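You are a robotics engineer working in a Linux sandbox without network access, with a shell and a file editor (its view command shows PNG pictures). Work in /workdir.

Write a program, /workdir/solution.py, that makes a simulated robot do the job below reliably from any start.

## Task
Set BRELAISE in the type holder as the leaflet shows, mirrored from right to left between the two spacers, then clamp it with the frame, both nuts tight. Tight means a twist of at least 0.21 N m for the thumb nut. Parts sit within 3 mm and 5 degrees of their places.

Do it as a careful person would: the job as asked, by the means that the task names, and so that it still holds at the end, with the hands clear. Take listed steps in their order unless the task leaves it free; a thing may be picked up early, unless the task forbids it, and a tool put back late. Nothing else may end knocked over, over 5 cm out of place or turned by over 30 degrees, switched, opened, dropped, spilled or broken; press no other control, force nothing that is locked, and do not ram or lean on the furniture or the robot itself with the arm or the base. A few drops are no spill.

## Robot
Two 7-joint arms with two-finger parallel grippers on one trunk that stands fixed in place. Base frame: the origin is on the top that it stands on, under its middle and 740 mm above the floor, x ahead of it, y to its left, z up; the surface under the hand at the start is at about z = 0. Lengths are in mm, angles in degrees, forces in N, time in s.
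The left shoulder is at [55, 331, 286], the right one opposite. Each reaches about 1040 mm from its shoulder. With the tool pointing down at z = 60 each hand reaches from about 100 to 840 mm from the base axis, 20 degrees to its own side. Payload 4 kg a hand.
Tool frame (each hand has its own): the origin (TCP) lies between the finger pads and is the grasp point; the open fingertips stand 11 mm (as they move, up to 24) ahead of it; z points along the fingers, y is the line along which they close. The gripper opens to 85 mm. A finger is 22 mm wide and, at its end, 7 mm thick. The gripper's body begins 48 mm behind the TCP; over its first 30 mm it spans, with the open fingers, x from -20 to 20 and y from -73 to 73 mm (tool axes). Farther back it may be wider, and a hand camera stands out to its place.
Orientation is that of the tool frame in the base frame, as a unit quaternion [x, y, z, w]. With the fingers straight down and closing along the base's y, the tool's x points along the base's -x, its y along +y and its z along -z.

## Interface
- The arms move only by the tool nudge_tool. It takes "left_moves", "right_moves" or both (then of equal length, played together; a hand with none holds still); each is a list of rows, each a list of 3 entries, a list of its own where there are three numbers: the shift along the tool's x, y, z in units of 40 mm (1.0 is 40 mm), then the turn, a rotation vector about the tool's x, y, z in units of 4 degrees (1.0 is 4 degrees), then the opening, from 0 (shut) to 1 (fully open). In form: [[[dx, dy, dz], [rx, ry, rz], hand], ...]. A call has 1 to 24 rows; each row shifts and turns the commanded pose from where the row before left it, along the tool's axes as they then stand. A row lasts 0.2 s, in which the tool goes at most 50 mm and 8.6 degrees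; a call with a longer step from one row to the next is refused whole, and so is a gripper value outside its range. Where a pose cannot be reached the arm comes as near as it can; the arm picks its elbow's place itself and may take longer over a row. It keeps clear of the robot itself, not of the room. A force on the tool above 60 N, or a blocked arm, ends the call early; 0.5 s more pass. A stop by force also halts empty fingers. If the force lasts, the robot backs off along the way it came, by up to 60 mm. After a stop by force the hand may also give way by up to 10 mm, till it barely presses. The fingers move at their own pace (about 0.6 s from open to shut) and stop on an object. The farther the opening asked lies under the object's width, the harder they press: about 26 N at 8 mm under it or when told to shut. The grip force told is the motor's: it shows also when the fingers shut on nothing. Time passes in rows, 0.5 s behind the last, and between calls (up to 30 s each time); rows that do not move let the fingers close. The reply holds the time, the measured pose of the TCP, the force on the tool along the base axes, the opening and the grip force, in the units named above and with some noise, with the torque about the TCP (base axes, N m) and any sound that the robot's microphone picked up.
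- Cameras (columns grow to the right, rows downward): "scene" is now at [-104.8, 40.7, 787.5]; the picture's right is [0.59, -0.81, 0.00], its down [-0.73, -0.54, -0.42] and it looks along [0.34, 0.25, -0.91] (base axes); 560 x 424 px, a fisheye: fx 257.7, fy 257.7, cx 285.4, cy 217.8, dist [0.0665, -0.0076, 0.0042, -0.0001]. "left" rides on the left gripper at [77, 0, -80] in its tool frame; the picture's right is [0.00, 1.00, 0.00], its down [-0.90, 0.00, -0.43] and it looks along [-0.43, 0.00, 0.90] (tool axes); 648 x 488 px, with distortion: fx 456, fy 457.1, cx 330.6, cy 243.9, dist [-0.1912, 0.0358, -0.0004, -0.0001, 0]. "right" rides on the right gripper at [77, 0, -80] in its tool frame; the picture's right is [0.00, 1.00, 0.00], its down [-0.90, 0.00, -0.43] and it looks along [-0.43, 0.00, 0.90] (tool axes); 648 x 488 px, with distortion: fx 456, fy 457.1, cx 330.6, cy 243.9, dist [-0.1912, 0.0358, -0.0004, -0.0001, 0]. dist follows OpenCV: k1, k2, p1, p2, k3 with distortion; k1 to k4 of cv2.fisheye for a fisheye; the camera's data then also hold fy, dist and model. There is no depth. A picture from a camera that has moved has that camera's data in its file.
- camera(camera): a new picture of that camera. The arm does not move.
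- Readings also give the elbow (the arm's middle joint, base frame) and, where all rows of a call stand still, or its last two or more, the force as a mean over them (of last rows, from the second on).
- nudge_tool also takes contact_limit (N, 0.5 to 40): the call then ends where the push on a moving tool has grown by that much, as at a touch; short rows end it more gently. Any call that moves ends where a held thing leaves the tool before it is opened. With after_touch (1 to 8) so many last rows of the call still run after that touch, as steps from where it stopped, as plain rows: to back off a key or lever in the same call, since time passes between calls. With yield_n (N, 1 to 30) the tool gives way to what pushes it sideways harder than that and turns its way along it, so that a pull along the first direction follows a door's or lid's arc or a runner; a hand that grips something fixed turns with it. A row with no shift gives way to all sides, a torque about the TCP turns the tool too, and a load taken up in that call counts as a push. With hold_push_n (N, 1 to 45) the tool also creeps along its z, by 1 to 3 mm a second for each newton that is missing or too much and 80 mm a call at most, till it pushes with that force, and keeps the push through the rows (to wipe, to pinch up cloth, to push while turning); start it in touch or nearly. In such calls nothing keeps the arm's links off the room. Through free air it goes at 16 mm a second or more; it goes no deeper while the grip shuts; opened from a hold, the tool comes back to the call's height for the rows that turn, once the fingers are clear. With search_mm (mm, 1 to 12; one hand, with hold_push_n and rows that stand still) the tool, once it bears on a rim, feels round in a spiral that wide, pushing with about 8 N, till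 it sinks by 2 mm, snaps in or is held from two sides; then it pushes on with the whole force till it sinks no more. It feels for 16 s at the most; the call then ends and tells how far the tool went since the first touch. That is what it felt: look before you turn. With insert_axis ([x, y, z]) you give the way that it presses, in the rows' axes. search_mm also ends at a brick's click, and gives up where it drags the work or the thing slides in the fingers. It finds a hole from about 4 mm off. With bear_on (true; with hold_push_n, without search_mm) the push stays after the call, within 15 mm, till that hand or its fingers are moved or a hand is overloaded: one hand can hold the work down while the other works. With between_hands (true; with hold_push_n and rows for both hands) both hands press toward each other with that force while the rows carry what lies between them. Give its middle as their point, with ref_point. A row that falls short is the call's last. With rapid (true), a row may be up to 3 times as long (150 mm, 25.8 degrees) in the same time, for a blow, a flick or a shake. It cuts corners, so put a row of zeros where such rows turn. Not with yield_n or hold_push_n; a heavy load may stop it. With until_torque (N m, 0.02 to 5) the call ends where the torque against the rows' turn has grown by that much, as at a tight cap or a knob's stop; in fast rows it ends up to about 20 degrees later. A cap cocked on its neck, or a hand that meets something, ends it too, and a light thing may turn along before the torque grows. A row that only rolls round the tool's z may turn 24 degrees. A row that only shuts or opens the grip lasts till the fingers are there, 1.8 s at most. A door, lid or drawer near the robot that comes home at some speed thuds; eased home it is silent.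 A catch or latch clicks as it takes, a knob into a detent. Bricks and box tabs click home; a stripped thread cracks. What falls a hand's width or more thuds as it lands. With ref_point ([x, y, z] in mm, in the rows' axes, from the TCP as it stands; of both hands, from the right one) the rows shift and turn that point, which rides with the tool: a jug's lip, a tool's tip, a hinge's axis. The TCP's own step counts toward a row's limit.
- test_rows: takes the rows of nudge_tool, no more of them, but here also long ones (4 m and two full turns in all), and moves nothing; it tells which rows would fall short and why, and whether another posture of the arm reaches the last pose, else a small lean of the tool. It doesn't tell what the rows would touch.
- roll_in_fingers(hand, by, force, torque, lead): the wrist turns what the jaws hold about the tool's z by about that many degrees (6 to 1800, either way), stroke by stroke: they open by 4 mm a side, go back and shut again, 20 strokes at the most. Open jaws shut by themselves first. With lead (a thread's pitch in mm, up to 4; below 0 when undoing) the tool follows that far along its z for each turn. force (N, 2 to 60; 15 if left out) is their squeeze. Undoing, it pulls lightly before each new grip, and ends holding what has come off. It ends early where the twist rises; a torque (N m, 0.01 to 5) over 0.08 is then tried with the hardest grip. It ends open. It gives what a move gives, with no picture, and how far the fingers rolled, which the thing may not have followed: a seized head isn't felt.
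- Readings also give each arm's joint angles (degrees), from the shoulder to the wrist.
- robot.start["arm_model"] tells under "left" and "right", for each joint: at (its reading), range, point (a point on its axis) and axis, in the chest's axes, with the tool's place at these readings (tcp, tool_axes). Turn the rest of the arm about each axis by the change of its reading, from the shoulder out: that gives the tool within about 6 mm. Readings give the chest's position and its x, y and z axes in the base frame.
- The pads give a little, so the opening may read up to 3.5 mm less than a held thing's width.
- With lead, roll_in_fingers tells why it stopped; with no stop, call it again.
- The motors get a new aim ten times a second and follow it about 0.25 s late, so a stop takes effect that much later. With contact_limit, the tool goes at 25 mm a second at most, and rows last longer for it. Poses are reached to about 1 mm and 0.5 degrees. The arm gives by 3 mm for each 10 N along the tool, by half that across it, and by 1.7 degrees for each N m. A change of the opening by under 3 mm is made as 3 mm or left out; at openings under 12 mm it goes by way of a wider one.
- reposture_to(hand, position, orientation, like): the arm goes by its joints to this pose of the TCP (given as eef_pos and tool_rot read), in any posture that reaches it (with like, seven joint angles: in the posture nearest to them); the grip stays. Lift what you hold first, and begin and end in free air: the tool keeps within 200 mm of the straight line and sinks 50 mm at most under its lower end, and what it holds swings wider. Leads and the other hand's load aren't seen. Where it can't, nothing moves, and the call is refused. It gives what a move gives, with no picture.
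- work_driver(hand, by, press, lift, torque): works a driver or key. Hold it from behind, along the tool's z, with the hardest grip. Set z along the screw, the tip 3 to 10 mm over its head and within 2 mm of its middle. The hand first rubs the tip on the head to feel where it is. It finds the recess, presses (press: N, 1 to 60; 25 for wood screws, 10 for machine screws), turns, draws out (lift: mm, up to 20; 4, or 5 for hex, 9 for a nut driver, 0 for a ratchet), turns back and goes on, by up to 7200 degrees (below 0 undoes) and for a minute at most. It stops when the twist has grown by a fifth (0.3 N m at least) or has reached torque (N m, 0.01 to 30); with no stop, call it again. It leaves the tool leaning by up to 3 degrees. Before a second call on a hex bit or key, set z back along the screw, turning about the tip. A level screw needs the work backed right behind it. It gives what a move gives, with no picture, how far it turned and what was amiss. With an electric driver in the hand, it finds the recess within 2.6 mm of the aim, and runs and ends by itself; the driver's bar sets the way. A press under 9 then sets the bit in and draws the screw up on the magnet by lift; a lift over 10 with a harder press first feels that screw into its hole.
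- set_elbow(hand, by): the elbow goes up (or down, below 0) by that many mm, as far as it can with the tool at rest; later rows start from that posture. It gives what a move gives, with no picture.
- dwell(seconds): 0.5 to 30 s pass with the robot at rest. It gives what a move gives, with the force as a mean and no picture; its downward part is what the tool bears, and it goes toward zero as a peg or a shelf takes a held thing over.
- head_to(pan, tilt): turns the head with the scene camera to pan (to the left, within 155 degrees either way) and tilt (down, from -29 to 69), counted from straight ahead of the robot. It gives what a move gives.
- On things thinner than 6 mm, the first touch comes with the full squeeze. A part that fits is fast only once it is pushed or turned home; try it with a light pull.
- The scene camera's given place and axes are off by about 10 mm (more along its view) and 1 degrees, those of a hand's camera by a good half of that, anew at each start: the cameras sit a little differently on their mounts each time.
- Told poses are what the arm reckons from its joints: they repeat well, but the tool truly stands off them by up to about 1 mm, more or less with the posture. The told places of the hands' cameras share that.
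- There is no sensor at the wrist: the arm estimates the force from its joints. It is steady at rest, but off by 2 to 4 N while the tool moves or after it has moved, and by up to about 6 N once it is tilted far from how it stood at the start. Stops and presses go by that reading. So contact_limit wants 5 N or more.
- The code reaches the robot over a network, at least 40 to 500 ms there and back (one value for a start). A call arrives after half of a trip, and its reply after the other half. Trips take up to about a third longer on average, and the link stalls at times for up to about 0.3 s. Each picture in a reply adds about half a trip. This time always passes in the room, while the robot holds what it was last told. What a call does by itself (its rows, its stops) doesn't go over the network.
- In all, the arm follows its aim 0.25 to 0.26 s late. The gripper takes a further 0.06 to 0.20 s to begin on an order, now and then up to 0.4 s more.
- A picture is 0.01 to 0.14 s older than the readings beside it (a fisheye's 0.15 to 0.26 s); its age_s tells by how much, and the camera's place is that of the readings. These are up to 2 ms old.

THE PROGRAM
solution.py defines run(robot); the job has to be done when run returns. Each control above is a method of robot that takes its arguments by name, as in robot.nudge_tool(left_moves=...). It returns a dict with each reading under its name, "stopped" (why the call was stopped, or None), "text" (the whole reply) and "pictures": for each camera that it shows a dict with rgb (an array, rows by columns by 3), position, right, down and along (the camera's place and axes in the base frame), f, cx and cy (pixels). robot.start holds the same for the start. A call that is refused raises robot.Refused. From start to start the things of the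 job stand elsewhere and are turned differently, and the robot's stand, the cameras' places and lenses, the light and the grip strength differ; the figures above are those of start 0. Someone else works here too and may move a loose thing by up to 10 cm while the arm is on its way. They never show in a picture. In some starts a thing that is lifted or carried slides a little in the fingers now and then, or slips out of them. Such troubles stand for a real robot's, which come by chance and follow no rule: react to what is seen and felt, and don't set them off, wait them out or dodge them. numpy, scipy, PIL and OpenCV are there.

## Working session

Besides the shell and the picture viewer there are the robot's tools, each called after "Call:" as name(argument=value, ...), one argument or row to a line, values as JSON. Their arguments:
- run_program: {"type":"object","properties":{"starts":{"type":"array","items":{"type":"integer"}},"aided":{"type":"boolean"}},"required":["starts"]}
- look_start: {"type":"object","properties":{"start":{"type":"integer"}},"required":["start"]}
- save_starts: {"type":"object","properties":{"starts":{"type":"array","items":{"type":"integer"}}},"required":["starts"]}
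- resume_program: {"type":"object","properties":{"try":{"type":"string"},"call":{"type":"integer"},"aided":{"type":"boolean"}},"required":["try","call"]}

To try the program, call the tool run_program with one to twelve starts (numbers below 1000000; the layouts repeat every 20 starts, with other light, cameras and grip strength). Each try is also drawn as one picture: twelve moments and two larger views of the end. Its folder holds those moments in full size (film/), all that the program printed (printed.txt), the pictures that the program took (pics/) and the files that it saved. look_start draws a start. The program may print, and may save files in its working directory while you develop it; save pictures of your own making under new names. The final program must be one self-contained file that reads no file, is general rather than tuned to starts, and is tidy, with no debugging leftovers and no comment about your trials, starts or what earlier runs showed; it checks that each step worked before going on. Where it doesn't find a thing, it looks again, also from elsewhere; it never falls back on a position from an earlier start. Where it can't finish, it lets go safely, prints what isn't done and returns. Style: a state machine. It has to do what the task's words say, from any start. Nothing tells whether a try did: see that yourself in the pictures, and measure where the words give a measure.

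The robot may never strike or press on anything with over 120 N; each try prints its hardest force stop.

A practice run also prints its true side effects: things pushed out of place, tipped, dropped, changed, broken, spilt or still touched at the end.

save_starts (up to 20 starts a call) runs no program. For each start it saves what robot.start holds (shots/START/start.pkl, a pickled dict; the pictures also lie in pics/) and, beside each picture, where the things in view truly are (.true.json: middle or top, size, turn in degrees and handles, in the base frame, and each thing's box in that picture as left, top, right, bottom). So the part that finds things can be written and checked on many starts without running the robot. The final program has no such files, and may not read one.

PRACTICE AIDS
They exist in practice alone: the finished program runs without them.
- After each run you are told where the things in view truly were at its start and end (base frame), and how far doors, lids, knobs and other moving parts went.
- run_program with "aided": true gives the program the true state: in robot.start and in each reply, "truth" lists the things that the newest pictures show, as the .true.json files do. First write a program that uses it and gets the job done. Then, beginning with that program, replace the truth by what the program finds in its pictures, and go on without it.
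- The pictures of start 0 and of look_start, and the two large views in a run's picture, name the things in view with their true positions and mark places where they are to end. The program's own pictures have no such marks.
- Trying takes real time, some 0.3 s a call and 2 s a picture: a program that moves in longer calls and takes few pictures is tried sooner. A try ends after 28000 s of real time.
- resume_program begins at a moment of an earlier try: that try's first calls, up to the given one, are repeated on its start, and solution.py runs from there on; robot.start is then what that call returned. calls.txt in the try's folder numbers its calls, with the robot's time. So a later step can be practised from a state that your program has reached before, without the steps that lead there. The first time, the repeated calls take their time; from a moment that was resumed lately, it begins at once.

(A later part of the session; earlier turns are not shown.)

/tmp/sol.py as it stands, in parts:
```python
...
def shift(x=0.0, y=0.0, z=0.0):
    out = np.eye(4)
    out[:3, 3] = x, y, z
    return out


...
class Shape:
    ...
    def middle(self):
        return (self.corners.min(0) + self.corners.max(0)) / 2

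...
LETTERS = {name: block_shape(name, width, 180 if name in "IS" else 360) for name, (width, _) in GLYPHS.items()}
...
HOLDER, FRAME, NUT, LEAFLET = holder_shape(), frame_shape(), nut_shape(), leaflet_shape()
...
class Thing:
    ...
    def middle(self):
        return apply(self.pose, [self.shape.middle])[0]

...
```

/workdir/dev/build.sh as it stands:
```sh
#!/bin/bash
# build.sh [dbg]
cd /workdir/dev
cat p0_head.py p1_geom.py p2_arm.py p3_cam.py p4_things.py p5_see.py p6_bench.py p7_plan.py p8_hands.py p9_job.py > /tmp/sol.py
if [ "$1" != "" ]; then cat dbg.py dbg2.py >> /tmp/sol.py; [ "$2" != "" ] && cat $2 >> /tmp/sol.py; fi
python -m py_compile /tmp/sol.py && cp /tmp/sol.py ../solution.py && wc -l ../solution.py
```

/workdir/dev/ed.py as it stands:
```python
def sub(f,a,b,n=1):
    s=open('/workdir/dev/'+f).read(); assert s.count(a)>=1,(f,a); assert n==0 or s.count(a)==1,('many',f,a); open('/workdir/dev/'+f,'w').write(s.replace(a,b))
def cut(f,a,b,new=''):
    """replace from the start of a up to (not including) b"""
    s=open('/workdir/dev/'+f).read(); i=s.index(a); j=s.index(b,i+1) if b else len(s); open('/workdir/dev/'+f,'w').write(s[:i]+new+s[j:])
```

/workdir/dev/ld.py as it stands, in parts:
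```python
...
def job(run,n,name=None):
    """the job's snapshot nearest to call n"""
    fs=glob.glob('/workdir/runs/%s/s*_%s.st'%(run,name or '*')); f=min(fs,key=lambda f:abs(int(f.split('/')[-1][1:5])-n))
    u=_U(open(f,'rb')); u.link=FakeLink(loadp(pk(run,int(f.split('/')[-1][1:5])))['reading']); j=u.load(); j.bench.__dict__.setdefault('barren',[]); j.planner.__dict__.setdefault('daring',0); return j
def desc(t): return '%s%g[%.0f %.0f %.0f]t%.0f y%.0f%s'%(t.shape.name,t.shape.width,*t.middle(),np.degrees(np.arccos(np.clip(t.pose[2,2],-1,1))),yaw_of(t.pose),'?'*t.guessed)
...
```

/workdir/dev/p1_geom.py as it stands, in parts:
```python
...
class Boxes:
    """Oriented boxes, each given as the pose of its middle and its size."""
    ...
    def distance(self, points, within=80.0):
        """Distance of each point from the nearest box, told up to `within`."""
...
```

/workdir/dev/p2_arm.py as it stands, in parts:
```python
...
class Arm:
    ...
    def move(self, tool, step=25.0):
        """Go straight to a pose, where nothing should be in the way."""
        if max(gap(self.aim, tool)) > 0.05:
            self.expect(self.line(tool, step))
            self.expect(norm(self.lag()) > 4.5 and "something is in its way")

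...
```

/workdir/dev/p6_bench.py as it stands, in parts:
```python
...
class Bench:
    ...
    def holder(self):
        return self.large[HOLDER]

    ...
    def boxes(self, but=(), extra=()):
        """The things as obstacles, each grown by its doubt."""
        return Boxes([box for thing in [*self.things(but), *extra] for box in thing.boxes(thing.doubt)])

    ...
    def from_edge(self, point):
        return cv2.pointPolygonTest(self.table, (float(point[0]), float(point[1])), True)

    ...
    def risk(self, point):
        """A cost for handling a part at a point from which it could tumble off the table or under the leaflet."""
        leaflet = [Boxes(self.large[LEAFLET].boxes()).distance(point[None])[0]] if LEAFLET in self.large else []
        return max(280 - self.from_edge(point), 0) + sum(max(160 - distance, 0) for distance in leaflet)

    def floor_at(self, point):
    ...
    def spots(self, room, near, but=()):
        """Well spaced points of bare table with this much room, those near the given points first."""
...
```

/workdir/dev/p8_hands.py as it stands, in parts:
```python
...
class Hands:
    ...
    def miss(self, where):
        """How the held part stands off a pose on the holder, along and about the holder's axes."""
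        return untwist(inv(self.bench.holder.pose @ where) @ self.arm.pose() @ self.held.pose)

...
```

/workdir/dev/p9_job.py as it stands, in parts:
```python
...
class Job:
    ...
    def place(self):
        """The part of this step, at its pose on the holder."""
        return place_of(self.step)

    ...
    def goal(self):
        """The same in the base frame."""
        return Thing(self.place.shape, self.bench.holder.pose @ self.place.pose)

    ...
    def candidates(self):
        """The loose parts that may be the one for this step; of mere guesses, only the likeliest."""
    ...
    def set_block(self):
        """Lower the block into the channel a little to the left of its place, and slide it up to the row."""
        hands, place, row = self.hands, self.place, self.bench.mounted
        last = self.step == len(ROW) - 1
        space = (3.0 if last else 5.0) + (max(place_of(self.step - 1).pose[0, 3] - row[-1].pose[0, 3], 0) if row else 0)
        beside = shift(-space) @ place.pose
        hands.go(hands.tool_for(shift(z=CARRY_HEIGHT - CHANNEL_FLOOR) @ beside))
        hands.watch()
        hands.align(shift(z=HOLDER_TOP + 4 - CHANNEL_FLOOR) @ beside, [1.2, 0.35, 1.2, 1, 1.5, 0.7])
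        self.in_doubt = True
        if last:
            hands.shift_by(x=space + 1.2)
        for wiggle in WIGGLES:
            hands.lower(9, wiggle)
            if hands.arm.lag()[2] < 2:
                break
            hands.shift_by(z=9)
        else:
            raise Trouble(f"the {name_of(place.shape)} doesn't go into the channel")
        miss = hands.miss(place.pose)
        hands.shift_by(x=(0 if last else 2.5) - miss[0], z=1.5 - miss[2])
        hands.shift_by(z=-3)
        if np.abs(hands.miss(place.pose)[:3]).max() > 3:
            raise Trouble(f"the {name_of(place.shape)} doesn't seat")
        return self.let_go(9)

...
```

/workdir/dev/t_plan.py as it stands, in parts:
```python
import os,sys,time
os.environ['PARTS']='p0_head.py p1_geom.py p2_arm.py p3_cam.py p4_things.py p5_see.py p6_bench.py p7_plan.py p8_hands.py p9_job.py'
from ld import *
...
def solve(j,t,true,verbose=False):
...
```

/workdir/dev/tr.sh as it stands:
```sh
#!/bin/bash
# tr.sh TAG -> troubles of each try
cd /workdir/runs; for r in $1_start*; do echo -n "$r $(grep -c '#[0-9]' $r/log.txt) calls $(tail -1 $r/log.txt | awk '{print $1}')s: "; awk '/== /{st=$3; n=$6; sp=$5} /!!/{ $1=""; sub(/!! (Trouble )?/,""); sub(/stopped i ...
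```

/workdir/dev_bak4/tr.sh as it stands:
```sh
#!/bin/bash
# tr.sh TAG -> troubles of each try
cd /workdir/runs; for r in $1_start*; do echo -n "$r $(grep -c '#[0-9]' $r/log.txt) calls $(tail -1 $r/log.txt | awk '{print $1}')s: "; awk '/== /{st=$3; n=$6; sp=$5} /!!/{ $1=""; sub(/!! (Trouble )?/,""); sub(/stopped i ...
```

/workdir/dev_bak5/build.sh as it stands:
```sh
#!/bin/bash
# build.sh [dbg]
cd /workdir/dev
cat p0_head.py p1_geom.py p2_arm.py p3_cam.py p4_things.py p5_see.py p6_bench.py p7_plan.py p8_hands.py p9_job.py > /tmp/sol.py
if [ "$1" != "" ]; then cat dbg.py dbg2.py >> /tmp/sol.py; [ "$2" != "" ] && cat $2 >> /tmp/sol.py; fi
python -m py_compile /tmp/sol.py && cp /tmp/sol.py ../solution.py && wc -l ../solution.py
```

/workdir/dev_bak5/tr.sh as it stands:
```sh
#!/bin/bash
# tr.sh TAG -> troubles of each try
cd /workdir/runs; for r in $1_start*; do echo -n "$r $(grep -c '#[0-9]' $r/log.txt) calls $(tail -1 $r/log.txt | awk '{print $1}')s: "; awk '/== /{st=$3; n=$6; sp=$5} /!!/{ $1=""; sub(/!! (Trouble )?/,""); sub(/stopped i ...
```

```bash
cd /workdir/dev; python - <<'E'
from ed import *
sub('p9_job.py','''        if np.abs(hands.miss(place.pose)[:3]).max() > 3:
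''','''        if (np.abs(hands.miss(place.pose)[:3] - [1, 0, 0]) > [4, 3, 3]).any():
''')
from t_plan import *
j=job('022_start78',382,'choose'); b=j.bench; b.loose=[t for t in b.loose if t.shape is not FRAME]
fr=Thing(FRAME,shift(1,2,17)@j.goal.pose); print(desc(fr)); b.loose.append(fr); print(solve(j,fr,FRAME))
j=job('022_start60',114,'grasp'); b=j.bench; t=j.move.part; print(desc(t)); print([ (s[:2],round(b.risk(s))) for s in b.spots(75,[t.middle(),b.holder.middle()],[t])[:14]]); print(solve(j,t,LETTERS['R']),[desc(t) for t in b.loose][-1])
j=job('022_start67',42,'choose'); print([desc(t) for t in j.candidates()])
E
timeout 500 python t_plan.py 0 60; ./build.sh dbg
```

```text
frame0[191 -121 45]t0 y-94
(True, ['r w50 a7 o13 t0>0 lean0 z0.0 ->0 c120 1s', 'M t8 c33 1s'])
block17[360 298 9]t90 y93
[(array([360., 300.]), 80), (array([400., 260.]), 80), (array([400., 340.]), 80), (array([440., 300.]), 98), (array([440., 220.]), 99), (array([420., 400.]), 80), (array([460., 360.]), 117), (array([480., 260.]), 138), (array([420., 460.]), 80), (array([500., 320.]), 157), (array([500., 200.]), 160), (array([480., 420.]), 136), (array([420., 520.]), 80), (array([520., 380.]), 177)]
(True, ['l w30 a31 o13 t27>49 lean14 z0.0 ->0 c221 1s', 'M t16 c59 0s']) R19[460 360 12]t0 y45
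['spacer14[218 124 14]t0 y91', 'spacer14[219 79 14]t0 y91']
ok 60 of 60 [ 0  6 35 19]
2888 ../solution.py
```

```bash
cd /workdir/dev; sed -n 82,113p p1_geom.py; python - <<'E'
from ed import *
sub('p6_bench.py','''        leaflet = [Boxes(self.large[LEAFLET].boxes()).distance(point[None])[0]] if LEAFLET in self.large else []
        return max(280 - self.from_edge(point), 0) + sum(max(160 - distance, 0) for distance in leaflet)
''','''        room = Boxes(self.large[LEAFLET].boxes()).distance(point[None], 160)[0] if LEAFLET in self.large else 160
        return max(280 - self.from_edge(point), 0) + 160 - room
''')
from t_plan import *
j=job('022_start60',114,'grasp'); b=j.bench; t=j.move.part; print(desc(t)); print([ (s[:2],round(b.risk(s))) for s in b.spots(75,[t.middle(),b.holder.middle()],[t])[:14]]); print(solve(j,t,LETTERS['R']),[desc(t) for t in b.loose][-1])
E
./build.sh dbg
```

```text
class Boxes:
    """Oriented boxes, each given as the pose of its middle and its size."""

    def __init__(self, boxes):
        self.inverse = inv(np.array([middle for middle, _ in boxes]))
        self.middle = np.array([middle[:3, 3] for middle, _ in boxes])
        self.half = np.array([size for _, size in boxes], float) / 2

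    def distance(self, points, within=80.0):
        """Distance of each point from the nearest box, told up to `within`."""
        out = np.full(len(points), within)
        near = cdist(self.middle, points) < (norm(self.half, axis=1) + within)[:, None]
        box, point = np.nonzero(near)
        local = np.einsum("nij,nj->ni", self.inverse[box, :3, :3], points[point]) + self.inverse[box, :3, 3]
        beyond = np.abs(local) - self.half[box]
        np.minimum.at(out, point, norm(np.maximum(beyond, 0), axis=1) + np.minimum(beyond.max(1), 0))
        return out

    def hides(self, points, eye):
        """Whether a box lies between each point and the eye."""
        start = apply(self.inverse, points)
        way = apply(self.inverse, [eye]) - start + 1e-9
        half = self.half[:, None] - 0.35
        a, b = (-half - start) / way, (half - start) / way
        return (np.maximum(np.minimum(a, b).max(-1), 0) < np.minimum(np.maximum(a, b).min(-1), 1)).any(0)


def corners_of(boxes):
    return np.vstack([apply(middle, list(product(*[(-side / 2, side / 2) for side in size])))
                      for middle, size in boxes])


block17[360 298 9]t90 y93
[(array([360., 300.]), 0), (array([400., 260.]), 20), (array([400., 340.]), 0), (array([440., 300.]), 18), (array([420., 400.]), 0), (array([440., 220.]), 77), (array([460., 360.]), 37), (array([480., 260.]), 71), (array([420., 460.]), 0), (array([500., 320.]), 77), (array([480., 420.]), 56), (array([420., 520.]), 0), (array([500., 200.]), 149), (array([520., 380.]), 97)]
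(True, ['l w30 a31 o13 t27>49 lean14 z0.0 ->0 c221 1s', 'M t16 c59 0s']) R19[460 360 12]t0 y45
2888 ../solution.py
```

```bash
cd /workdir/dev; python - <<'E'
from ed import *
sub('p1_geom.py','out = np.full(len(points), within)','out = np.full(len(points), within, float)')
E
timeout 500 python t_plan.py 0 100; ./build.sh dbg
```

```text
ok 100 of 100 [ 0 15 53 32]
2888 ../solution.py
```

Call:
run_program(
  starts=[80,81,82,83,84,85,86,87,88,89,90,91],
  aided=true,
)

```text
start 80: the program ran to its end; ended at 2501 s after 818 calls; force stops 0; side effects: none; picture: runs/023_start80/film.png
truly, at the start (base frame, mm): type holder middle [225.0, 228.0, 22.0], turned -94.0 degrees; letter b block middle [232.0, 535.0, 16.0], turned 32.0 degrees; letter e block middle [301.0, 462.0, 16.0], turned -90.0 degrees; letter l block middle [1.0, 401.0, 12.0], turned 125.0 degrees; letter a block middle [301.0, 554.0, 16.0], turned -90.0 degrees; letter i block middle [181.0, 600.0, 12.0], turned -93.0 degrees; letter s block middle [131.0, 546.0, 12.0], turned 164.0 degrees; letter e block middle [301.0, 416.0, 16.0], turned -90.0 degrees; clamp frame middle [190.0, -82.0, 19.0], turned -94.0 degrees; thumb nut middle [264.0, 19.0, 12.0], turned 53.0 degrees; thumb nut middle [261.0, -98.0, 12.0], turned -94.0 degrees; foil type leaflet middle [482.0, -101.0, 133.0], turned -97.0 degrees; face cloth middle [246.0, 716.0, 18.0], its own corners [[344.0, 804.0, 16.0], [155.0, 805.0, 7.0], [146.0, 653.0, 7.0], [344.0, 626.0, 11.0]], 39% lying open; face cloth tray middle [245.0, 715.0, 20.0], turned -90.0 degrees; type clamp tray middle [218.0, -84.0, 8.0], turned -94.0 degrees; letter t block middle [179.0, 508.0, 16.0], turned -90.0 degrees
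truly, at the end (base frame, mm): type holder middle [225.0, 228.0, 22.0], turned -94.0 degrees; letter b block middle [181.0, 170.0, 28.0], turned -94.0 degrees; letter r block middle [183.0, 188.0, 28.0], turned -94.0 degrees; letter e block middle [190.0, 290.0, 28.0], turned -94.0 degrees; letter a block middle [187.0, 241.0, 28.0], turned -94.0 degrees; letter i block middle [187.0, 258.0, 28.0], turned 86.0 degrees; letter s block middle [189.0, 272.0, 28.0], turned 86.0 degrees; clamp frame middle [186.0, 231.0, 29.0], turned -94.0 degrees; thumb nut middle [193.0, 336.0, 40.0], turned 162.0 degrees; thumb nut middle [179.0, 125.0, 39.0], turned 153.0 degrees; face cloth middle [246.0, 720.0, 18.0], its own corners [[345.0, 806.0, 16.0], [156.0, 809.0, 7.0], [145.0, 658.0, 7.0], [343.0, 627.0, 12.0]], 40% lying open; face cloth tray middle [245.0, 718.0, 20.0], turned -91.0 degrees; letter t block middle [179.0, 508.0, 16.0], turned -90.0 degrees; brass type tray middle [240.0, 485.0, 6.0], turned -90.0 degrees; letter p block middle [240.0, 462.0, 16.0], turned -90.0 degrees
GRASP: the fingers met something beside the letter I
GRASP: the fingers met something beside the letter I
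SET_BLOCK: the right hand was stopped: stopped in row 9 (right hand): the held thing left the tool; the commanded pose is now the measured one

start 81: the program ran to its end; ended at 1545 s after 519 calls; force stops 0; side effects: none; picture: runs/023_start81/film.png
truly, at the start (base frame, mm): type holder middle [264.0, -186.0, 22.0], turned -85.0 degrees; letter b block middle [181.0, 16.0, 12.0], turned -177.0 degrees; letter r block middle [306.0, 11.0, 16.0], turned -117.0 degrees; letter e block middle [351.0, 62.0, 16.0], turned -90.0 degrees; letter l block middle [306.0, 107.0, 16.0], turned 22.0 degrees; letter a block middle [357.0, 126.0, 16.0], turned 89.0 degrees; letter i block middle [290.0, 154.0, 16.0], turned -90.0 degrees; letter s block middle [216.0, 164.0, 16.0], turned 150.0 degrees; letter e block middle [351.0, 16.0, 16.0], turned -90.0 degrees; blank spacer middle [229.0, 62.0, 14.0], turned -90.0 degrees; blank spacer middle [229.0, 16.0, 14.0], turned -90.0 degrees; clamp frame middle [242.0, -467.0, 19.0], turned -90.0 degrees; thumb nut middle [313.0, -397.0, 12.0], turned -90.0 degrees; thumb nut middle [313.0, -477.0, 12.0], turned -90.0 degrees; foil type leaflet middle [505.0, -465.0, 133.0], turned -87.0 degrees; letter p block middle [290.0, 62.0, 16.0], turned -90.0 degrees
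truly, at the end (base frame, mm): type holder middle [264.0, -186.0, 22.0], turned -85.0 degrees; letter b block middle [230.0, -250.0, 28.0], turned -85.0 degrees; letter r block middle [229.0, -231.0, 28.0], turned -85.0 degrees; letter e block middle [228.0, -213.0, 28.0], turned -85.0 degrees; letter l block middle [227.0, -197.0, 28.0], turned -85.0 degrees; letter a block middle [225.0, -178.0, 28.0], turned -85.0 degrees; letter i block middle [223.0, -162.0, 28.0], turned 95.0 degrees; letter s block middle [222.0, -147.0, 28.0], turned 95.0 degrees; letter e block middle [220.0, -130.0, 28.0], turned -85.0 degrees; blank spacer middle [232.0, -265.0, 26.0], turned -85.0 degrees; blank spacer middle [219.0, -115.0, 26.0], turned -85.0 degrees; clamp frame middle [225.0, -189.0, 29.0], turned 95.0 degrees; thumb nut middle [216.0, -83.0, 39.0], turned 108.0 degrees; thumb nut middle [235.0, -295.0, 39.0], turned 18.0 degrees; type clamp tray middle [270.0, -467.0, 8.0], turned -90.0 degrees
SET_BLOCK: the left hand was stopped: stopped in row 5 (left hand): the held thing left the tool; the commanded pose is now the measured one
SET_DOWN: the left hand was stopped: out of reach
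SET_DOWN: the left hand was stopped: out of reach
STUDY: the right hand was stopped: out of reach

start 82: the program ran to its end; ended at 1421 s after 462 calls; force stops 0; side effects: none; picture: runs/023_start82/film.png
truly, at the start (base frame, mm): type holder middle [229.0, -182.0, 22.0], turned -88.0 degrees; letter b block middle [185.0, -29.0, 12.0], turned 92.0 degrees; letter r block middle [228.0, 11.0, 16.0], turned -79.0 degrees; letter e block middle [301.0, 62.0, 16.0], turned -90.0 degrees; letter l block middle [240.0, 108.0, 16.0], turned -90.0 degrees; letter a block middle [301.0, 154.0, 16.0], turned -90.0 degrees; letter i block middle [280.0, 104.0, 16.0], turned -27.0 degrees; letter s block middle [194.0, 159.0, 16.0], turned 83.0 degrees; letter e block middle [301.0, 16.0, 16.0], turned -90.0 degrees; blank spacer middle [179.0, 62.0, 14.0], turned -90.0 degrees; blank spacer middle [179.0, 16.0, 14.0], turned -90.0 degrees; clamp frame middle [192.0, -467.0, 19.0], turned -90.0 degrees; thumb nut middle [265.0, -388.0, 12.0], turned -177.0 degrees; foil type leaflet middle [469.0, -520.0, 133.0], turned -94.0 degrees; type clamp tray middle [220.0, -467.0, 8.0], turned -90.0 degrees; letter p block middle [240.0, 62.0, 16.0], turned -90.0 degrees
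truly, at the end (base frame, mm): type holder middle [229.0, -182.0, 22.0], turned -88.0 degrees; letter b block middle [192.0, -244.0, 28.0], turned -88.0 degrees; letter r block middle [192.0, -225.0, 28.0], turned -88.0 degrees; letter e block middle [188.0, -124.0, 28.0], turned -88.0 degrees; letter l block middle [190.0, -191.0, 28.0], turned -88.0 degrees; letter a block middle [190.0, -172.0, 28.0], turned -88.0 degrees; letter i block middle [189.0, -156.0, 28.0], turned -88.0 degrees; letter s block middle [189.0, -141.0, 28.0], turned 92.0 degrees; letter e block middle [191.0, -207.0, 28.0], turned -88.0 degrees; blank spacer middle [193.0, -260.0, 26.0], turned -88.0 degrees; clamp frame middle [190.0, -183.0, 29.0], turned 92.0 degrees; thumb nut middle [187.0, -77.0, 39.0], turned -71.0 degrees; thumb nut middle [193.0, -289.0, 39.0], turned -109.0 degrees; type clamp tray middle [220.0, -467.0, 8.0], turned -90.0 degrees; foil type leaflet middle [469.0, -520.0, 133.0], turned -94.0 degrees
GRASP: the right hand was stopped: stopped in row 4 (right hand): the held thing left the tool; the commanded pose is now the measured one

start 83: the program ran to its end; ended at 1677 s after 472 calls; force stops 0; side effects: none; picture: runs/023_start83/film.png
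truly, at the start (base frame, mm): type holder middle [234.0, 25.0, 22.0], turned -90.0 degrees; letter b block middle [288.0, 314.0, 16.0], turned -89.0 degrees; letter r block middle [229.0, 221.0, 16.0], turned -89.0 degrees; letter e block middle [267.0, 174.0, 12.0], turned 81.0 degrees; letter l block middle [227.0, 313.0, 16.0], turned -89.0 degrees; letter a block middle [287.0, 360.0, 16.0], turned -89.0 degrees; letter i block middle [226.0, 359.0, 16.0], turned -89.0 degrees; letter s block middle [165.0, 357.0, 16.0], turned -89.0 degrees; letter e block middle [290.0, 222.0, 16.0], turned -89.0 degrees; blank spacer middle [167.0, 265.0, 14.0], turned -89.0 degrees; blank spacer middle [168.0, 219.0, 14.0], turned -89.0 degrees; clamp frame middle [192.0, -267.0, 19.0], turned -90.0 degrees; thumb nut middle [263.0, -197.0, 12.0], turned -90.0 degrees; thumb nut middle [263.0, -277.0, 12.0], turned -90.0 degrees; face cloth middle [246.0, 516.0, 18.0], its own corners [[344.0, 604.0, 16.0], [155.0, 605.0, 7.0], [146.0, 453.0, 7.0], [344.0, 426.0, 11.0]], 39% lying open; face cloth tray middle [245.0, 515.0, 20.0], turned -90.0 degrees
truly, at the end (base frame, mm): type holder middle [234.0, 25.0, 22.0], turned -90.0 degrees; letter b block middle [195.0, -36.0, 28.0], turned -90.0 degrees; letter a block middle [195.0, 36.0, 28.0], turned -90.0 degrees; clamp frame middle [195.0, 25.0, 29.0], turned -90.0 degrees; thumb nut middle [195.0, 131.0, 39.0], turned -117.0 degrees; thumb nut middle [195.0, -81.0, 40.0], turned 24.0 degrees; face cloth middle [246.0, 516.0, 18.0], its own corners [[344.0, 604.0, 16.0], [155.0, 605.0, 7.0], [146.0, 453.0, 7.0], [344.0, 426.0, 11.0]], 39% lying open; face cloth tray middle [245.0, 515.0, 20.0], turned -90.0 degrees
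GRASP: the right hand was stopped: stopped in row 5 (right hand): the held thing left the tool; the commanded pose is now the measured one
START_NUT: the right hand was stopped: stopped in row 8 (right hand): the held thing left the tool; the commanded pose is now the measured one

start 84: the program ran to its end; ended at 1418 s after 471 calls; force stops 0; side effects: none; picture: runs/023_start84/film.png
truly, at the start (base frame, mm): type holder middle [221.0, -134.0, 22.0], turned -96.0 degrees; letter b block middle [301.0, 158.0, 16.0], turned -90.0 degrees; letter r block middle [240.0, 66.0, 16.0], turned -90.0 degrees; letter e block middle [301.0, 112.0, 16.0], turned -90.0 degrees; letter l block middle [117.0, 245.0, 8.0], turned -36.0 degrees; letter a block middle [293.0, 204.0, 16.0], turned -135.0 degrees; letter i block middle [240.0, 204.0, 16.0], turned -90.0 degrees; letter s block middle [179.0, 204.0, 16.0], turned -90.0 degrees; letter e block middle [301.0, 66.0, 16.0], turned -90.0 degrees; blank spacer middle [192.0, 114.0, 14.0], turned 25.0 degrees; blank spacer middle [179.0, 66.0, 14.0], turned -90.0 degrees; clamp frame middle [192.0, -417.0, 19.0], turned -90.0 degrees; thumb nut middle [263.0, -347.0, 12.0], turned -90.0 degrees; thumb nut middle [263.0, -427.0, 12.0], turned -90.0 degrees; foil type leaflet middle [456.0, -514.0, 133.0], turned -88.0 degrees; letter p block middle [240.0, 112.0, 16.0], turned -90.0 degrees
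truly, at the end (base frame, mm): type holder middle [221.0, -134.0, 22.0], turned -96.0 degrees; letter b block middle [176.0, -190.0, 28.0], turned -96.0 degrees; letter r block middle [178.0, -172.0, 28.0], turned -96.0 degrees; letter e block middle [189.0, -71.0, 28.0], turned -96.0 degrees; letter l block middle [182.0, -137.0, 28.0], turned -96.0 degrees; letter a block middle [183.0, -119.0, 28.0], turned -96.0 degrees; letter i block middle [186.0, -103.0, 28.0], turned -96.0 degrees; letter s block middle [187.0, -88.0, 28.0], turned -96.0 degrees; letter e block middle [180.0, -154.0, 28.0], turned -96.0 degrees; blank spacer middle [175.0, -206.0, 26.0], turned -96.0 degrees; clamp frame middle [183.0, -129.0, 29.0], turned 84.0 degrees; thumb nut middle [194.0, -24.0, 39.0], turned 20.0 degrees; thumb nut middle [171.0, -235.0, 39.0], turned 48.0 degrees; type clamp tray middle [220.0, -417.0, 8.0], turned -90.0 degrees; foil type leaflet middle [456.0, -514.0, 133.0], turned -88.0 degrees
SET_DOWN: the right hand was stopped: out of reach

start 85: the program ran to its end; ended at 1282 s after 419 calls; force stops 0; side effects: none; picture: runs/023_start85/film.png
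truly, at the start (base frame, mm): type holder middle [267.0, -186.0, 22.0], turned -93.0 degrees; letter b block middle [343.0, 111.0, 16.0], turned -88.0 degrees; letter r block middle [284.0, 18.0, 16.0], turned -88.0 degrees; letter e block middle [344.0, 65.0, 16.0], turned -88.0 degrees; letter l block middle [282.0, 121.0, 16.0], turned -166.0 degrees; letter a block middle [341.0, 157.0, 16.0], turned -88.0 degrees; letter i block middle [280.0, 156.0, 16.0], turned -88.0 degrees; letter s block middle [219.0, 154.0, 16.0], turned -88.0 degrees; letter e block middle [345.0, 19.0, 16.0], turned -88.0 degrees; blank spacer middle [222.0, 62.0, 14.0], turned -88.0 degrees; blank spacer middle [223.0, 16.0, 14.0], turned -88.0 degrees; clamp frame middle [242.0, -467.0, 19.0], turned -90.0 degrees; thumb nut middle [313.0, -397.0, 12.0], turned -90.0 degrees; thumb nut middle [313.0, -477.0, 12.0], turned -90.0 degrees; foil type leaflet middle [506.0, -529.0, 133.0], turned -100.0 degrees; type clamp tray middle [270.0, -467.0, 8.0], turned -90.0 degrees
truly, at the end (base frame, mm): type holder middle [267.0, -186.0, 22.0], turned -93.0 degrees; letter b block middle [226.0, -245.0, 28.0], turned -93.0 degrees; letter r block middle [227.0, -226.0, 28.0], turned -93.0 degrees; letter e block middle [231.0, -125.0, 28.0], turned -93.0 degrees; letter l block middle [228.0, -192.0, 28.0], turned -93.0 degrees; letter a block middle [229.0, -174.0, 28.0], turned -93.0 degrees; letter i block middle [230.0, -157.0, 28.0], turned 87.0 degrees; letter s block middle [231.0, -142.0, 28.0], turned -93.0 degrees; letter e block middle [228.0, -209.0, 28.0], turned -93.0 degrees; blank spacer middle [225.0, -261.0, 26.0], turned -93.0 degrees; clamp frame middle [229.0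, -184.0, 29.0], turned -93.0 degrees; thumb nut middle [234.0, -78.0, 39.0], turned 52.0 degrees; thumb nut middle [223.0, -290.0, 39.0], turned 19.0 degrees; type clamp tray middle [270.0, -467.0, 8.0], turned -90.0 degrees

start 86: the program ran to its end; ended at 1580 s after 473 calls; force stops 0; side effects: none; picture: runs/023_start86/film.png
truly, at the start (base frame, mm): type holder middle [248.0, -190.0, 22.0], turned -90.0 degrees; letter b block middle [301.0, 108.0, 16.0], turned -90.0 degrees; letter r block middle [283.0, 52.0, 16.0], turned 88.0 degrees; letter e block middle [128.0, -17.0, 12.0], turned 104.0 degrees; letter l block middle [212.0, 195.0, 12.0], turned 95.0 degrees; letter a block middle [301.0, 154.0, 16.0], turned -90.0 degrees; letter i block middle [130.0, 107.0, 12.0], turned -92.0 degrees; letter s block middle [179.0, 154.0, 16.0], turned -90.0 degrees; letter e block middle [255.0, 9.0, 16.0], turned -14.0 degrees; blank spacer middle [179.0, 62.0, 14.0], turned -90.0 degrees; blank spacer middle [179.0, 16.0, 14.0], turned -90.0 degrees; clamp frame middle [192.0, -467.0, 19.0], turned -90.0 degrees; thumb nut middle [263.0, -397.0, 12.0], turned -90.0 degrees; thumb nut middle [263.0, -477.0, 12.0], turned -90.0 degrees; foil type leaflet middle [505.0, -427.0, 133.0], turned -98.0 degrees; type clamp tray middle [220.0, -467.0, 8.0], turned -90.0 degrees
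truly, at the end (base frame, mm): type holder middle [247.0, -190.0, 22.0], turned -90.0 degrees; letter b block middle [208.0, -251.0, 28.0], turned -90.0 degrees; letter r block middle [209.0, -232.0, 28.0], turned -90.0 degrees; letter e block middle [209.0, -131.0, 28.0], turned -90.0 degrees; letter l block middle [209.0, -198.0, 28.0], turned -90.0 degrees; letter a block middle [209.0, -179.0, 28.0], turned -90.0 degrees; letter i block middle [209.0, -163.0, 28.0], turned 90.0 degrees; letter s block middle [209.0, -148.0, 28.0], turned -90.0 degrees; letter e block middle [208.0, -214.0, 28.0], turned -90.0 degrees; blank spacer middle [209.0, -267.0, 26.0], turned -90.0 degrees; clamp frame middle [208.0, -190.0, 29.0], turned 90.0 degrees; thumb nut middle [208.0, -84.0, 39.0], turned 111.0 degrees; thumb nut middle [208.0, -296.0, 39.0], turned 36.0 degrees; type clamp tray middle [220.0, -467.0, 8.0], turned -90.0 degrees

start 87: the program ran to its end; ended at 1763 s after 444 calls; force stops 0; side effects: none; picture: runs/023_start87/film.png
truly, at the start (base frame, mm): type holder middle [273.0, -137.0, 22.0], turned -94.0 degrees; letter b block middle [337.0, 173.0, 16.0], turned -89.0 degrees; letter r block middle [278.0, 79.0, 16.0], turned -89.0 degrees; letter e block middle [338.0, 127.0, 16.0], turned -89.0 degrees; letter l block middle [276.0, 171.0, 16.0], turned -89.0 degrees; letter a block middle [336.0, 219.0, 16.0], turned -89.0 degrees; letter i block middle [275.0, 217.0, 16.0], turned -89.0 degrees; letter s block middle [359.0, 24.0, 12.0], turned -93.0 degrees; letter e block middle [339.0, 81.0, 16.0], turned -89.0 degrees; blank spacer middle [216.0, 124.0, 14.0], turned -89.0 degrees; blank spacer middle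 [217.0, 78.0, 14.0], turned -89.0 degrees; clamp frame middle [242.0, -417.0, 19.0], turned -90.0 degrees; thumb nut middle [299.0, -345.0, 12.0], turned -94.0 degrees; thumb nut middle [313.0, -427.0, 12.0], turned -90.0 degrees; letter p block middle [277.0, 125.0, 16.0], turned -89.0 degrees; foil type leaflet middle [522.0, -480.0, 133.0], turned -95.0 degrees
truly, at the end (base frame, mm): type holder middle [272.0, -137.0, 22.0], turned -94.0 degrees; letter b block middle [230.0, -195.0, 28.0], turned -94.0 degrees; letter r block middle [231.0, -176.0, 28.0], turned -94.0 degrees; letter e block middle [238.0, -75.0, 28.0], turned -94.0 degrees; letter l block middle [233.0, -142.0, 28.0], turned -94.0 degrees; letter a block middle [234.0, -123.0, 28.0], turned -94.0 degrees; letter i block middle [236.0, -107.0, 28.0], turned -94.0 degrees; letter s block middle [237.0, -92.0, 28.0], turned -94.0 degrees; letter e block middle [232.0, -158.0, 28.0], turned -94.0 degrees; blank spacer middle [229.0, -211.0, 26.0], turned -94.0 degrees; clamp frame middle [234.0, -134.0, 29.0], turned 86.0 degrees; thumb nut middle [241.0, -28.0, 40.0], turned 34.0 degrees; thumb nut middle [226.0, -240.0, 40.0], turned -2.0 degrees; type clamp tray middle [270.0, -417.0, 8.0], turned -90.0 degrees

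start 88: the program ran to its end; ended at 1327 s after 427 calls; force stops 0; side effects: none; picture: runs/023_start88/film.png
truly, at the start (base frame, mm): type holder middle [169.0, -84.0, 22.0], turned 92.0 degrees; letter b block middle [150.0, 73.0, 12.0], turned 94.0 degrees; letter r block middle [279.0, 202.0, 16.0], turned -1.0 degrees; letter e block middle [237.0, 208.0, 16.0], turned 78.0 degrees; letter l block middle [247.0, 255.0, 16.0], turned -45.0 degrees; letter a block middle [180.0, 249.0, 16.0], turned -24.0 degrees; letter i block middle [131.0, 254.0, 12.0], turned 166.0 degrees; letter s block middle [177.0, 298.0, 12.0], turned 92.0 degrees; letter e block middle [275.0, 113.0, 16.0], turned 94.0 degrees; blank spacer middle [179.0, 162.0, 14.0], turned -90.0 degrees; blank spacer middle [179.0, 116.0, 14.0], turned -90.0 degrees; clamp frame middle [192.0, -367.0, 19.0], turned -90.0 degrees; thumb nut middle [263.0, -297.0, 12.0], turned -90.0 degrees; thumb nut middle [263.0, -377.0, 12.0], turned -90.0 degrees; letter p block middle [240.0, 162.0, 16.0], turned -90.0 degrees; foil type leaflet middle [461.0, -421.0, 133.0], turned -80.0 degrees
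truly, at the end (base frame, mm): type holder middle [169.0, -85.0, 22.0], turned 92.0 degrees; letter b block middle [206.0, -23.0, 28.0], turned 92.0 degrees; letter r block middle [207.0, -41.0, 28.0], turned 92.0 degrees; letter e block middle [207.0, -59.0, 28.0], turned 92.0 degrees; letter l block middle [208.0, -75.0, 28.0], turned 92.0 degrees; letter a block middle [208.0, -94.0, 28.0], turned 92.0 degrees; letter i block middle [209.0, -110.0, 28.0], turned -88.0 degrees; letter s block middle [210.0, -125.0, 28.0], turned -88.0 degrees; letter e block middle [210.0, -143.0, 28.0], turned 92.0 degrees; blank spacer middle [205.0, -7.0, 26.0], turned -88.0 degrees; blank spacer middle [211.0, -158.0, 26.0], turned -88.0 degrees; clamp frame middle [208.0, -84.0, 29.0], turned -88.0 degrees; thumb nut middle [212.0, -189.0, 39.0], turned 11.0 degrees; thumb nut middle [205.0, 23.0, 39.0], turned 28.0 degrees; face cloth middle [246.0, 416.0, 18.0], its own corners [[344.0, 504.0, 16.0], [155.0, 505.0, 7.0], [146.0, 353.0, 7.0], [344.0, 326.0, 11.0]], 39% lying open; face cloth tray middle [245.0, 415.0, 20.0], turned -90.0 degrees

start 89: the program ran to its end; ended at 1404 s after 441 calls; force stops 0; side effects: none; picture: runs/023_start89/film.png
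truly, at the start (base frame, mm): type holder middle [270.0, -137.0, 22.0], turned -87.0 degrees; letter b block middle [333.0, 158.0, 16.0], turned 159.0 degrees; letter r block middle [281.0, 72.0, 16.0], turned -88.0 degrees; letter e block middle [275.0, 205.0, 16.0], turned 86.0 degrees; letter l block middle [278.0, 164.0, 16.0], turned -88.0 degrees; letter a block middle [338.0, 212.0, 16.0], turned -88.0 degrees; letter i block middle [309.0, 25.0, 12.0], turned 94.0 degrees; letter s block middle [216.0, 208.0, 16.0], turned -88.0 degrees; letter e block middle [342.0, 74.0, 16.0], turned -88.0 degrees; blank spacer middle [219.0, 116.0, 14.0], turned -88.0 degrees; blank spacer middle [220.0, 70.0, 14.0], turned -88.0 degrees; clamp frame middle [242.0, -417.0, 19.0], turned -90.0 degrees; thumb nut middle [318.0, -302.0, 12.0], turned -159.0 degrees; thumb nut middle [313.0, -427.0, 12.0], turned -90.0 degrees; foil type leaflet middle [469.0, -390.0, 133.0], turned -90.0 degrees; letter p block middle [280.0, 118.0, 16.0], turned -88.0 degrees
truly, at the end (base frame, mm): type holder middle [270.0, -137.0, 22.0], turned -87.0 degrees; letter b block middle [234.0, -200.0, 28.0], turned -87.0 degrees; letter r block middle [233.0, -181.0, 28.0], turned -87.0 degrees; letter e block middle [227.0, -80.0, 28.0], turned -87.0 degrees; letter l block middle [232.0, -147.0, 28.0], turned -87.0 degrees; letter a block middle [230.0, -129.0, 28.0], turned -87.0 degrees; letter i block middle [229.0, -112.0, 28.0], turned -87.0 degrees; letter s block middle [229.0, -97.0, 28.0], turned -87.0 degrees; letter e block middle [232.0, -164.0, 28.0], turned -87.0 degrees; blank spacer middle [235.0, -216.0, 26.0], turned -87.0 degrees; blank spacer middle [227.0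, -65.0, 26.0], turned -87.0 degrees; clamp frame middle [230.0, -139.0, 29.0], turned 93.0 degrees; thumb nut middle [224.0, -33.0, 39.0], turned -57.0 degrees; thumb nut middle [237.0, -245.0, 39.0], turned 19.0 degrees; type clamp tray middle [270.0, -417.0, 8.0], turned -90.0 degrees
GRASP: the fingers missed the letter B

start 90: the program ran to its end; ended at 1526 s after 448 calls; force stops 0; side effects: none; picture: runs/023_start90/film.png
truly, at the start (base frame, mm): type holder middle [271.0, -160.0, 22.0], turned -91.0 degrees; letter b block middle [301.0, 108.0, 16.0], turned -90.0 degrees; letter r block middle [240.0, 16.0, 16.0], turned -90.0 degrees; letter e block middle [301.0, 62.0, 16.0], turned -90.0 degrees; letter l block middle [232.0, 161.0, 16.0], turned 20.0 degrees; letter a block middle [301.0, 154.0, 16.0], turned -90.0 degrees; letter s block middle [229.0, 108.0, 16.0], turned 35.0 degrees; letter e block middle [301.0, 16.0, 16.0], turned -90.0 degrees; blank spacer middle [165.0, 68.0, 14.0], turned 43.0 degrees; clamp frame middle [192.0, -467.0, 19.0], turned -90.0 degrees; thumb nut middle [264.0, -381.0, 12.0], turned -17.0 degrees; thumb nut middle [263.0, -477.0, 12.0], turned -90.0 degrees; foil type leaflet middle [497.0, -446.0, 133.0], turned -81.0 degrees; letter p block middle [240.0, 62.0, 16.0], turned -90.0 degrees; brass type tray middle [240.0, 85.0, 6.0], turned -90.0 degrees; letter t block middle [179.0, 108.0, 16.0], turned -90.0 degrees
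truly, at the end (base frame, mm): type holder middle [271.0, -160.0, 22.0], turned -91.0 degrees; letter b block middle [231.0, -220.0, 28.0], turned -91.0 degrees; letter r block middle [231.0, -201.0, 28.0], turned -91.0 degrees; letter e block middle [233.0, -100.0, 28.0], turned -91.0 degrees; letter l block middle [232.0, -167.0, 28.0], turned -91.0 degrees; letter a block middle [232.0, -149.0, 28.0], turned -91.0 degrees; letter i block middle [233.0, -132.0, 28.0], turned 89.0 degrees; letter s block middle [233.0, -117.0, 28.0], turned 89.0 degrees; letter e block middle [232.0, -184.0, 28.0], turned -91.0 degrees; blank spacer middle [231.0, -236.0, 26.0], turned -91.0 degrees; clamp frame middle [232.0, -160.0, 29.0], turned 90.0 degrees; thumb nut middle [233.0, -53.0, 39.0], turned 177.0 degrees; thumb nut middle [231.0, -265.0, 39.0], turned 15.0 degrees; type clamp tray middle [220.0, -467.0, 8.0], turned -90.0 degrees

start 91: the program ran to its end; ended at 1356 s after 424 calls; force stops 0; side effects: none; picture: runs/023_start91/film.png
truly, at the start (base frame, mm): type holder middle [237.0, 25.0, 22.0], turned -94.0 degrees; letter b block middle [283.0, 317.0, 16.0], turned -84.0 degrees; letter r block middle [233.0, 219.0, 16.0], turned -84.0 degrees; letter e block middle [288.0, 271.0, 16.0], turned -84.0 degrees; letter l block middle [222.0, 310.0, 16.0], turned -84.0 degrees; letter a block middle [263.0, 367.0, 16.0], turned -166.0 degrees; letter i block middle [217.0, 356.0, 16.0], turned -84.0 degrees; letter s block middle [156.0, 349.0, 16.0], turned -84.0 degrees; letter e block middle [293.0, 226.0, 16.0], turned -84.0 degrees; blank spacer middle [167.0, 258.0, 14.0], turned -84.0 degrees; blank spacer middle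 [172.0, 212.0, 14.0], turned -84.0 degrees; clamp frame middle [192.0, -267.0, 19.0], turned -90.0 degrees; thumb nut middle [256.0, -160.0, 12.0], turned -161.0 degrees; thumb nut middle [263.0, -277.0, 12.0], turned -90.0 degrees; face cloth middle [246.0, 516.0, 18.0], its own corners [[344.0, 604.0, 16.0], [155.0, 605.0, 7.0], [146.0, 453.0, 7.0], [344.0, 426.0, 11.0]], 39% lying open; face cloth tray middle [245.0, 515.0, 20.0], turned -90.0 degrees
truly, at the end (base frame, mm): type holder middle [237.0, 24.0, 22.0], turned -95.0 degrees; letter b block middle [194.0, -33.0, 28.0], turned -95.0 degrees; letter r block middle [195.0, -15.0, 28.0], turned -95.0 degrees; letter l block middle [198.0, 20.0, 28.0], turned -95.0 degrees; letter a block middle [200.0, 38.0, 28.0], turned -95.0 degrees; letter i block middle [201.0, 55.0, 28.0], turned -94.0 degrees; letter s block middle [202.0, 69.0, 28.0], turned -94.0 degrees; letter e block middle [197.0, 3.0, 28.0], turned -95.0 degrees; blank spacer middle [192.0, -49.0, 26.0], turned -95.0 degrees; clamp frame middle [198.0, 27.0, 29.0], turned -94.0 degrees; thumb nut middle [207.0, 133.0, 40.0], turned -124.0 degrees; thumb nut middle [190.0, -78.0, 40.0], turned 17.0 degrees; face cloth middle [246.0, 516.0, 18.0], its own corners [[344.0, 604.0, 16.0], [155.0, 605.0, 7.0], [146.0, 453.0, 7.0], [344.0, 426.0, 11.0]], 39% lying open; face cloth tray middle [245.0, 515.0, 20.0], turned -90.0 degrees
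```

```bash
cd /workdir/dev; ./tr.sh 023 | grep .; for a in "81" "84"; do grep -n -B7 "out of reach" ../runs/023_start$a/log.txt | grep -E "#[0-9]+ .*(nudge|reposture)|!!" | sed -E 's/^[0-9]+[-:] *[0-9]+ //; s/F \[[^]]*\]//' | cut -c1-200; done
```

```text
023_start80 818 calls 3850s: GRASP@257/6:the fingers met something beside t; GRASP@268/6:the fingers met something beside t; SET_B@299/6:SLIP; 
023_start81 519 calls 2582s: SET_B@53/1:SLIP; SET_D@89/1:stop:out of reach; SET_D@94/1:stop:out of reach; STUDY@276/9:stop:out of reach; 
023_start82 462 calls 2512s: GRASP@269/10:SLIP; 
023_start83 472 calls 2986s: GRASP@117/5:SLIP; START@388/12:SLIP; 
023_start84 471 calls 2525s: SET_D@144/4:stop:out of reach; 
023_start85 419 calls 2251s: 
023_start86 473 calls 2672s: 
023_start87 444 calls 3327s: 
023_start88 427 calls 2271s: 
023_start89 441 calls 2608s: GRASP@49/1:the fingers missed the B; 
023_start90 448 calls 2686s: 
023_start91 424 calls 2399s: 
#87 t217 nudge l 7 {'contact_limit': 10} [374.2, -99.4, 27.3]  w 43.2 J [73, 44, 11, 110, 56, 14, 76]  
#88 t219 nudge l 1  [374.2, -99.6, 27.4]  w 30.0 J [73, 44, 11, 110, 56, 14, 76]  
#89 t220 nudge l 5  [374.8, -98.9, 84.2]  w 30.0 J [66, 37, 2, 108, 50, 24, 85]  
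#90 t225 reposture l 0  [419.9, -107.2, 91.3]  w 30.0 J [45, 36, -1, 114, 59, -5, 36]  
#91 reposture_to REFUSED it found no way there; nothing moved
#92 reposture_to REFUSED it found no way there; nothing moved
!! Trouble the left hand was stopped: out of reach
#93 t226 nudge l 3  [420.0, -107.3, 91.3]  w 30.0 J [45, 36, -1, 114, 59, -5, 36]  
#95 reposture_to REFUSED it found no way there; nothing moved
#96 reposture_to REFUSED it found no way there; nothing moved
!! Trouble the left hand was stopped: out of reach
#285 t634 nudge r 4  [407.7, -147.6, 104.9]  w 38.3 J [28, 27, 0, 113, 0, 39, -87]  
#287 t640 nudge r 22  [-45.8, 85.2, 115.4]  w 85.3 J [85, 37, -13, 95, -6, 58, -133]  
#289 t646 nudge r 24  [-64.8, 115.8, 133.5]  w 85.3 J [82, 61, -43, 60, 19, 97, -33]  
#290 t648 nudge r 12  [-61.7, 116.4, 122.5]  w 85.3 J [81, 65, -49, 59, 25, 99, -12]  ['right hand out of reach, approached as far as the arm can: row 4 (row 4: the arm would meet the other arm; short
#291 reposture_to REFUSED it found no way there; nothing moved
!! Trouble the right hand was stopped: out of reach
#143 t328 nudge r 1  [343.2, -55.6, 26.8]  w 29.9 J [51, 52, 12, 88, -8, 67, 9]  
#144 t330 nudge r 5  [343.6, -55.2, 83.6]  w 29.9 J [52, 46, 14, 87, -8, 74, 9]  
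#145 t335 reposture r 0  [433.7, 48.6, 111.0]  w 29.9 J [43, 33, 1, 103, -10, 27, -51]  
#146 t339 reposture r 0  [524.8, 55.1, 255.3]  w 29.9 J [41, 21, 0, 118, -18, -14, -99]  
#147 reposture_to REFUSED it found no way there; nothing moved
#148 reposture_to REFUSED it found no way there; nothing moved
!! Trouble the right hand was stopped: out of reach
```

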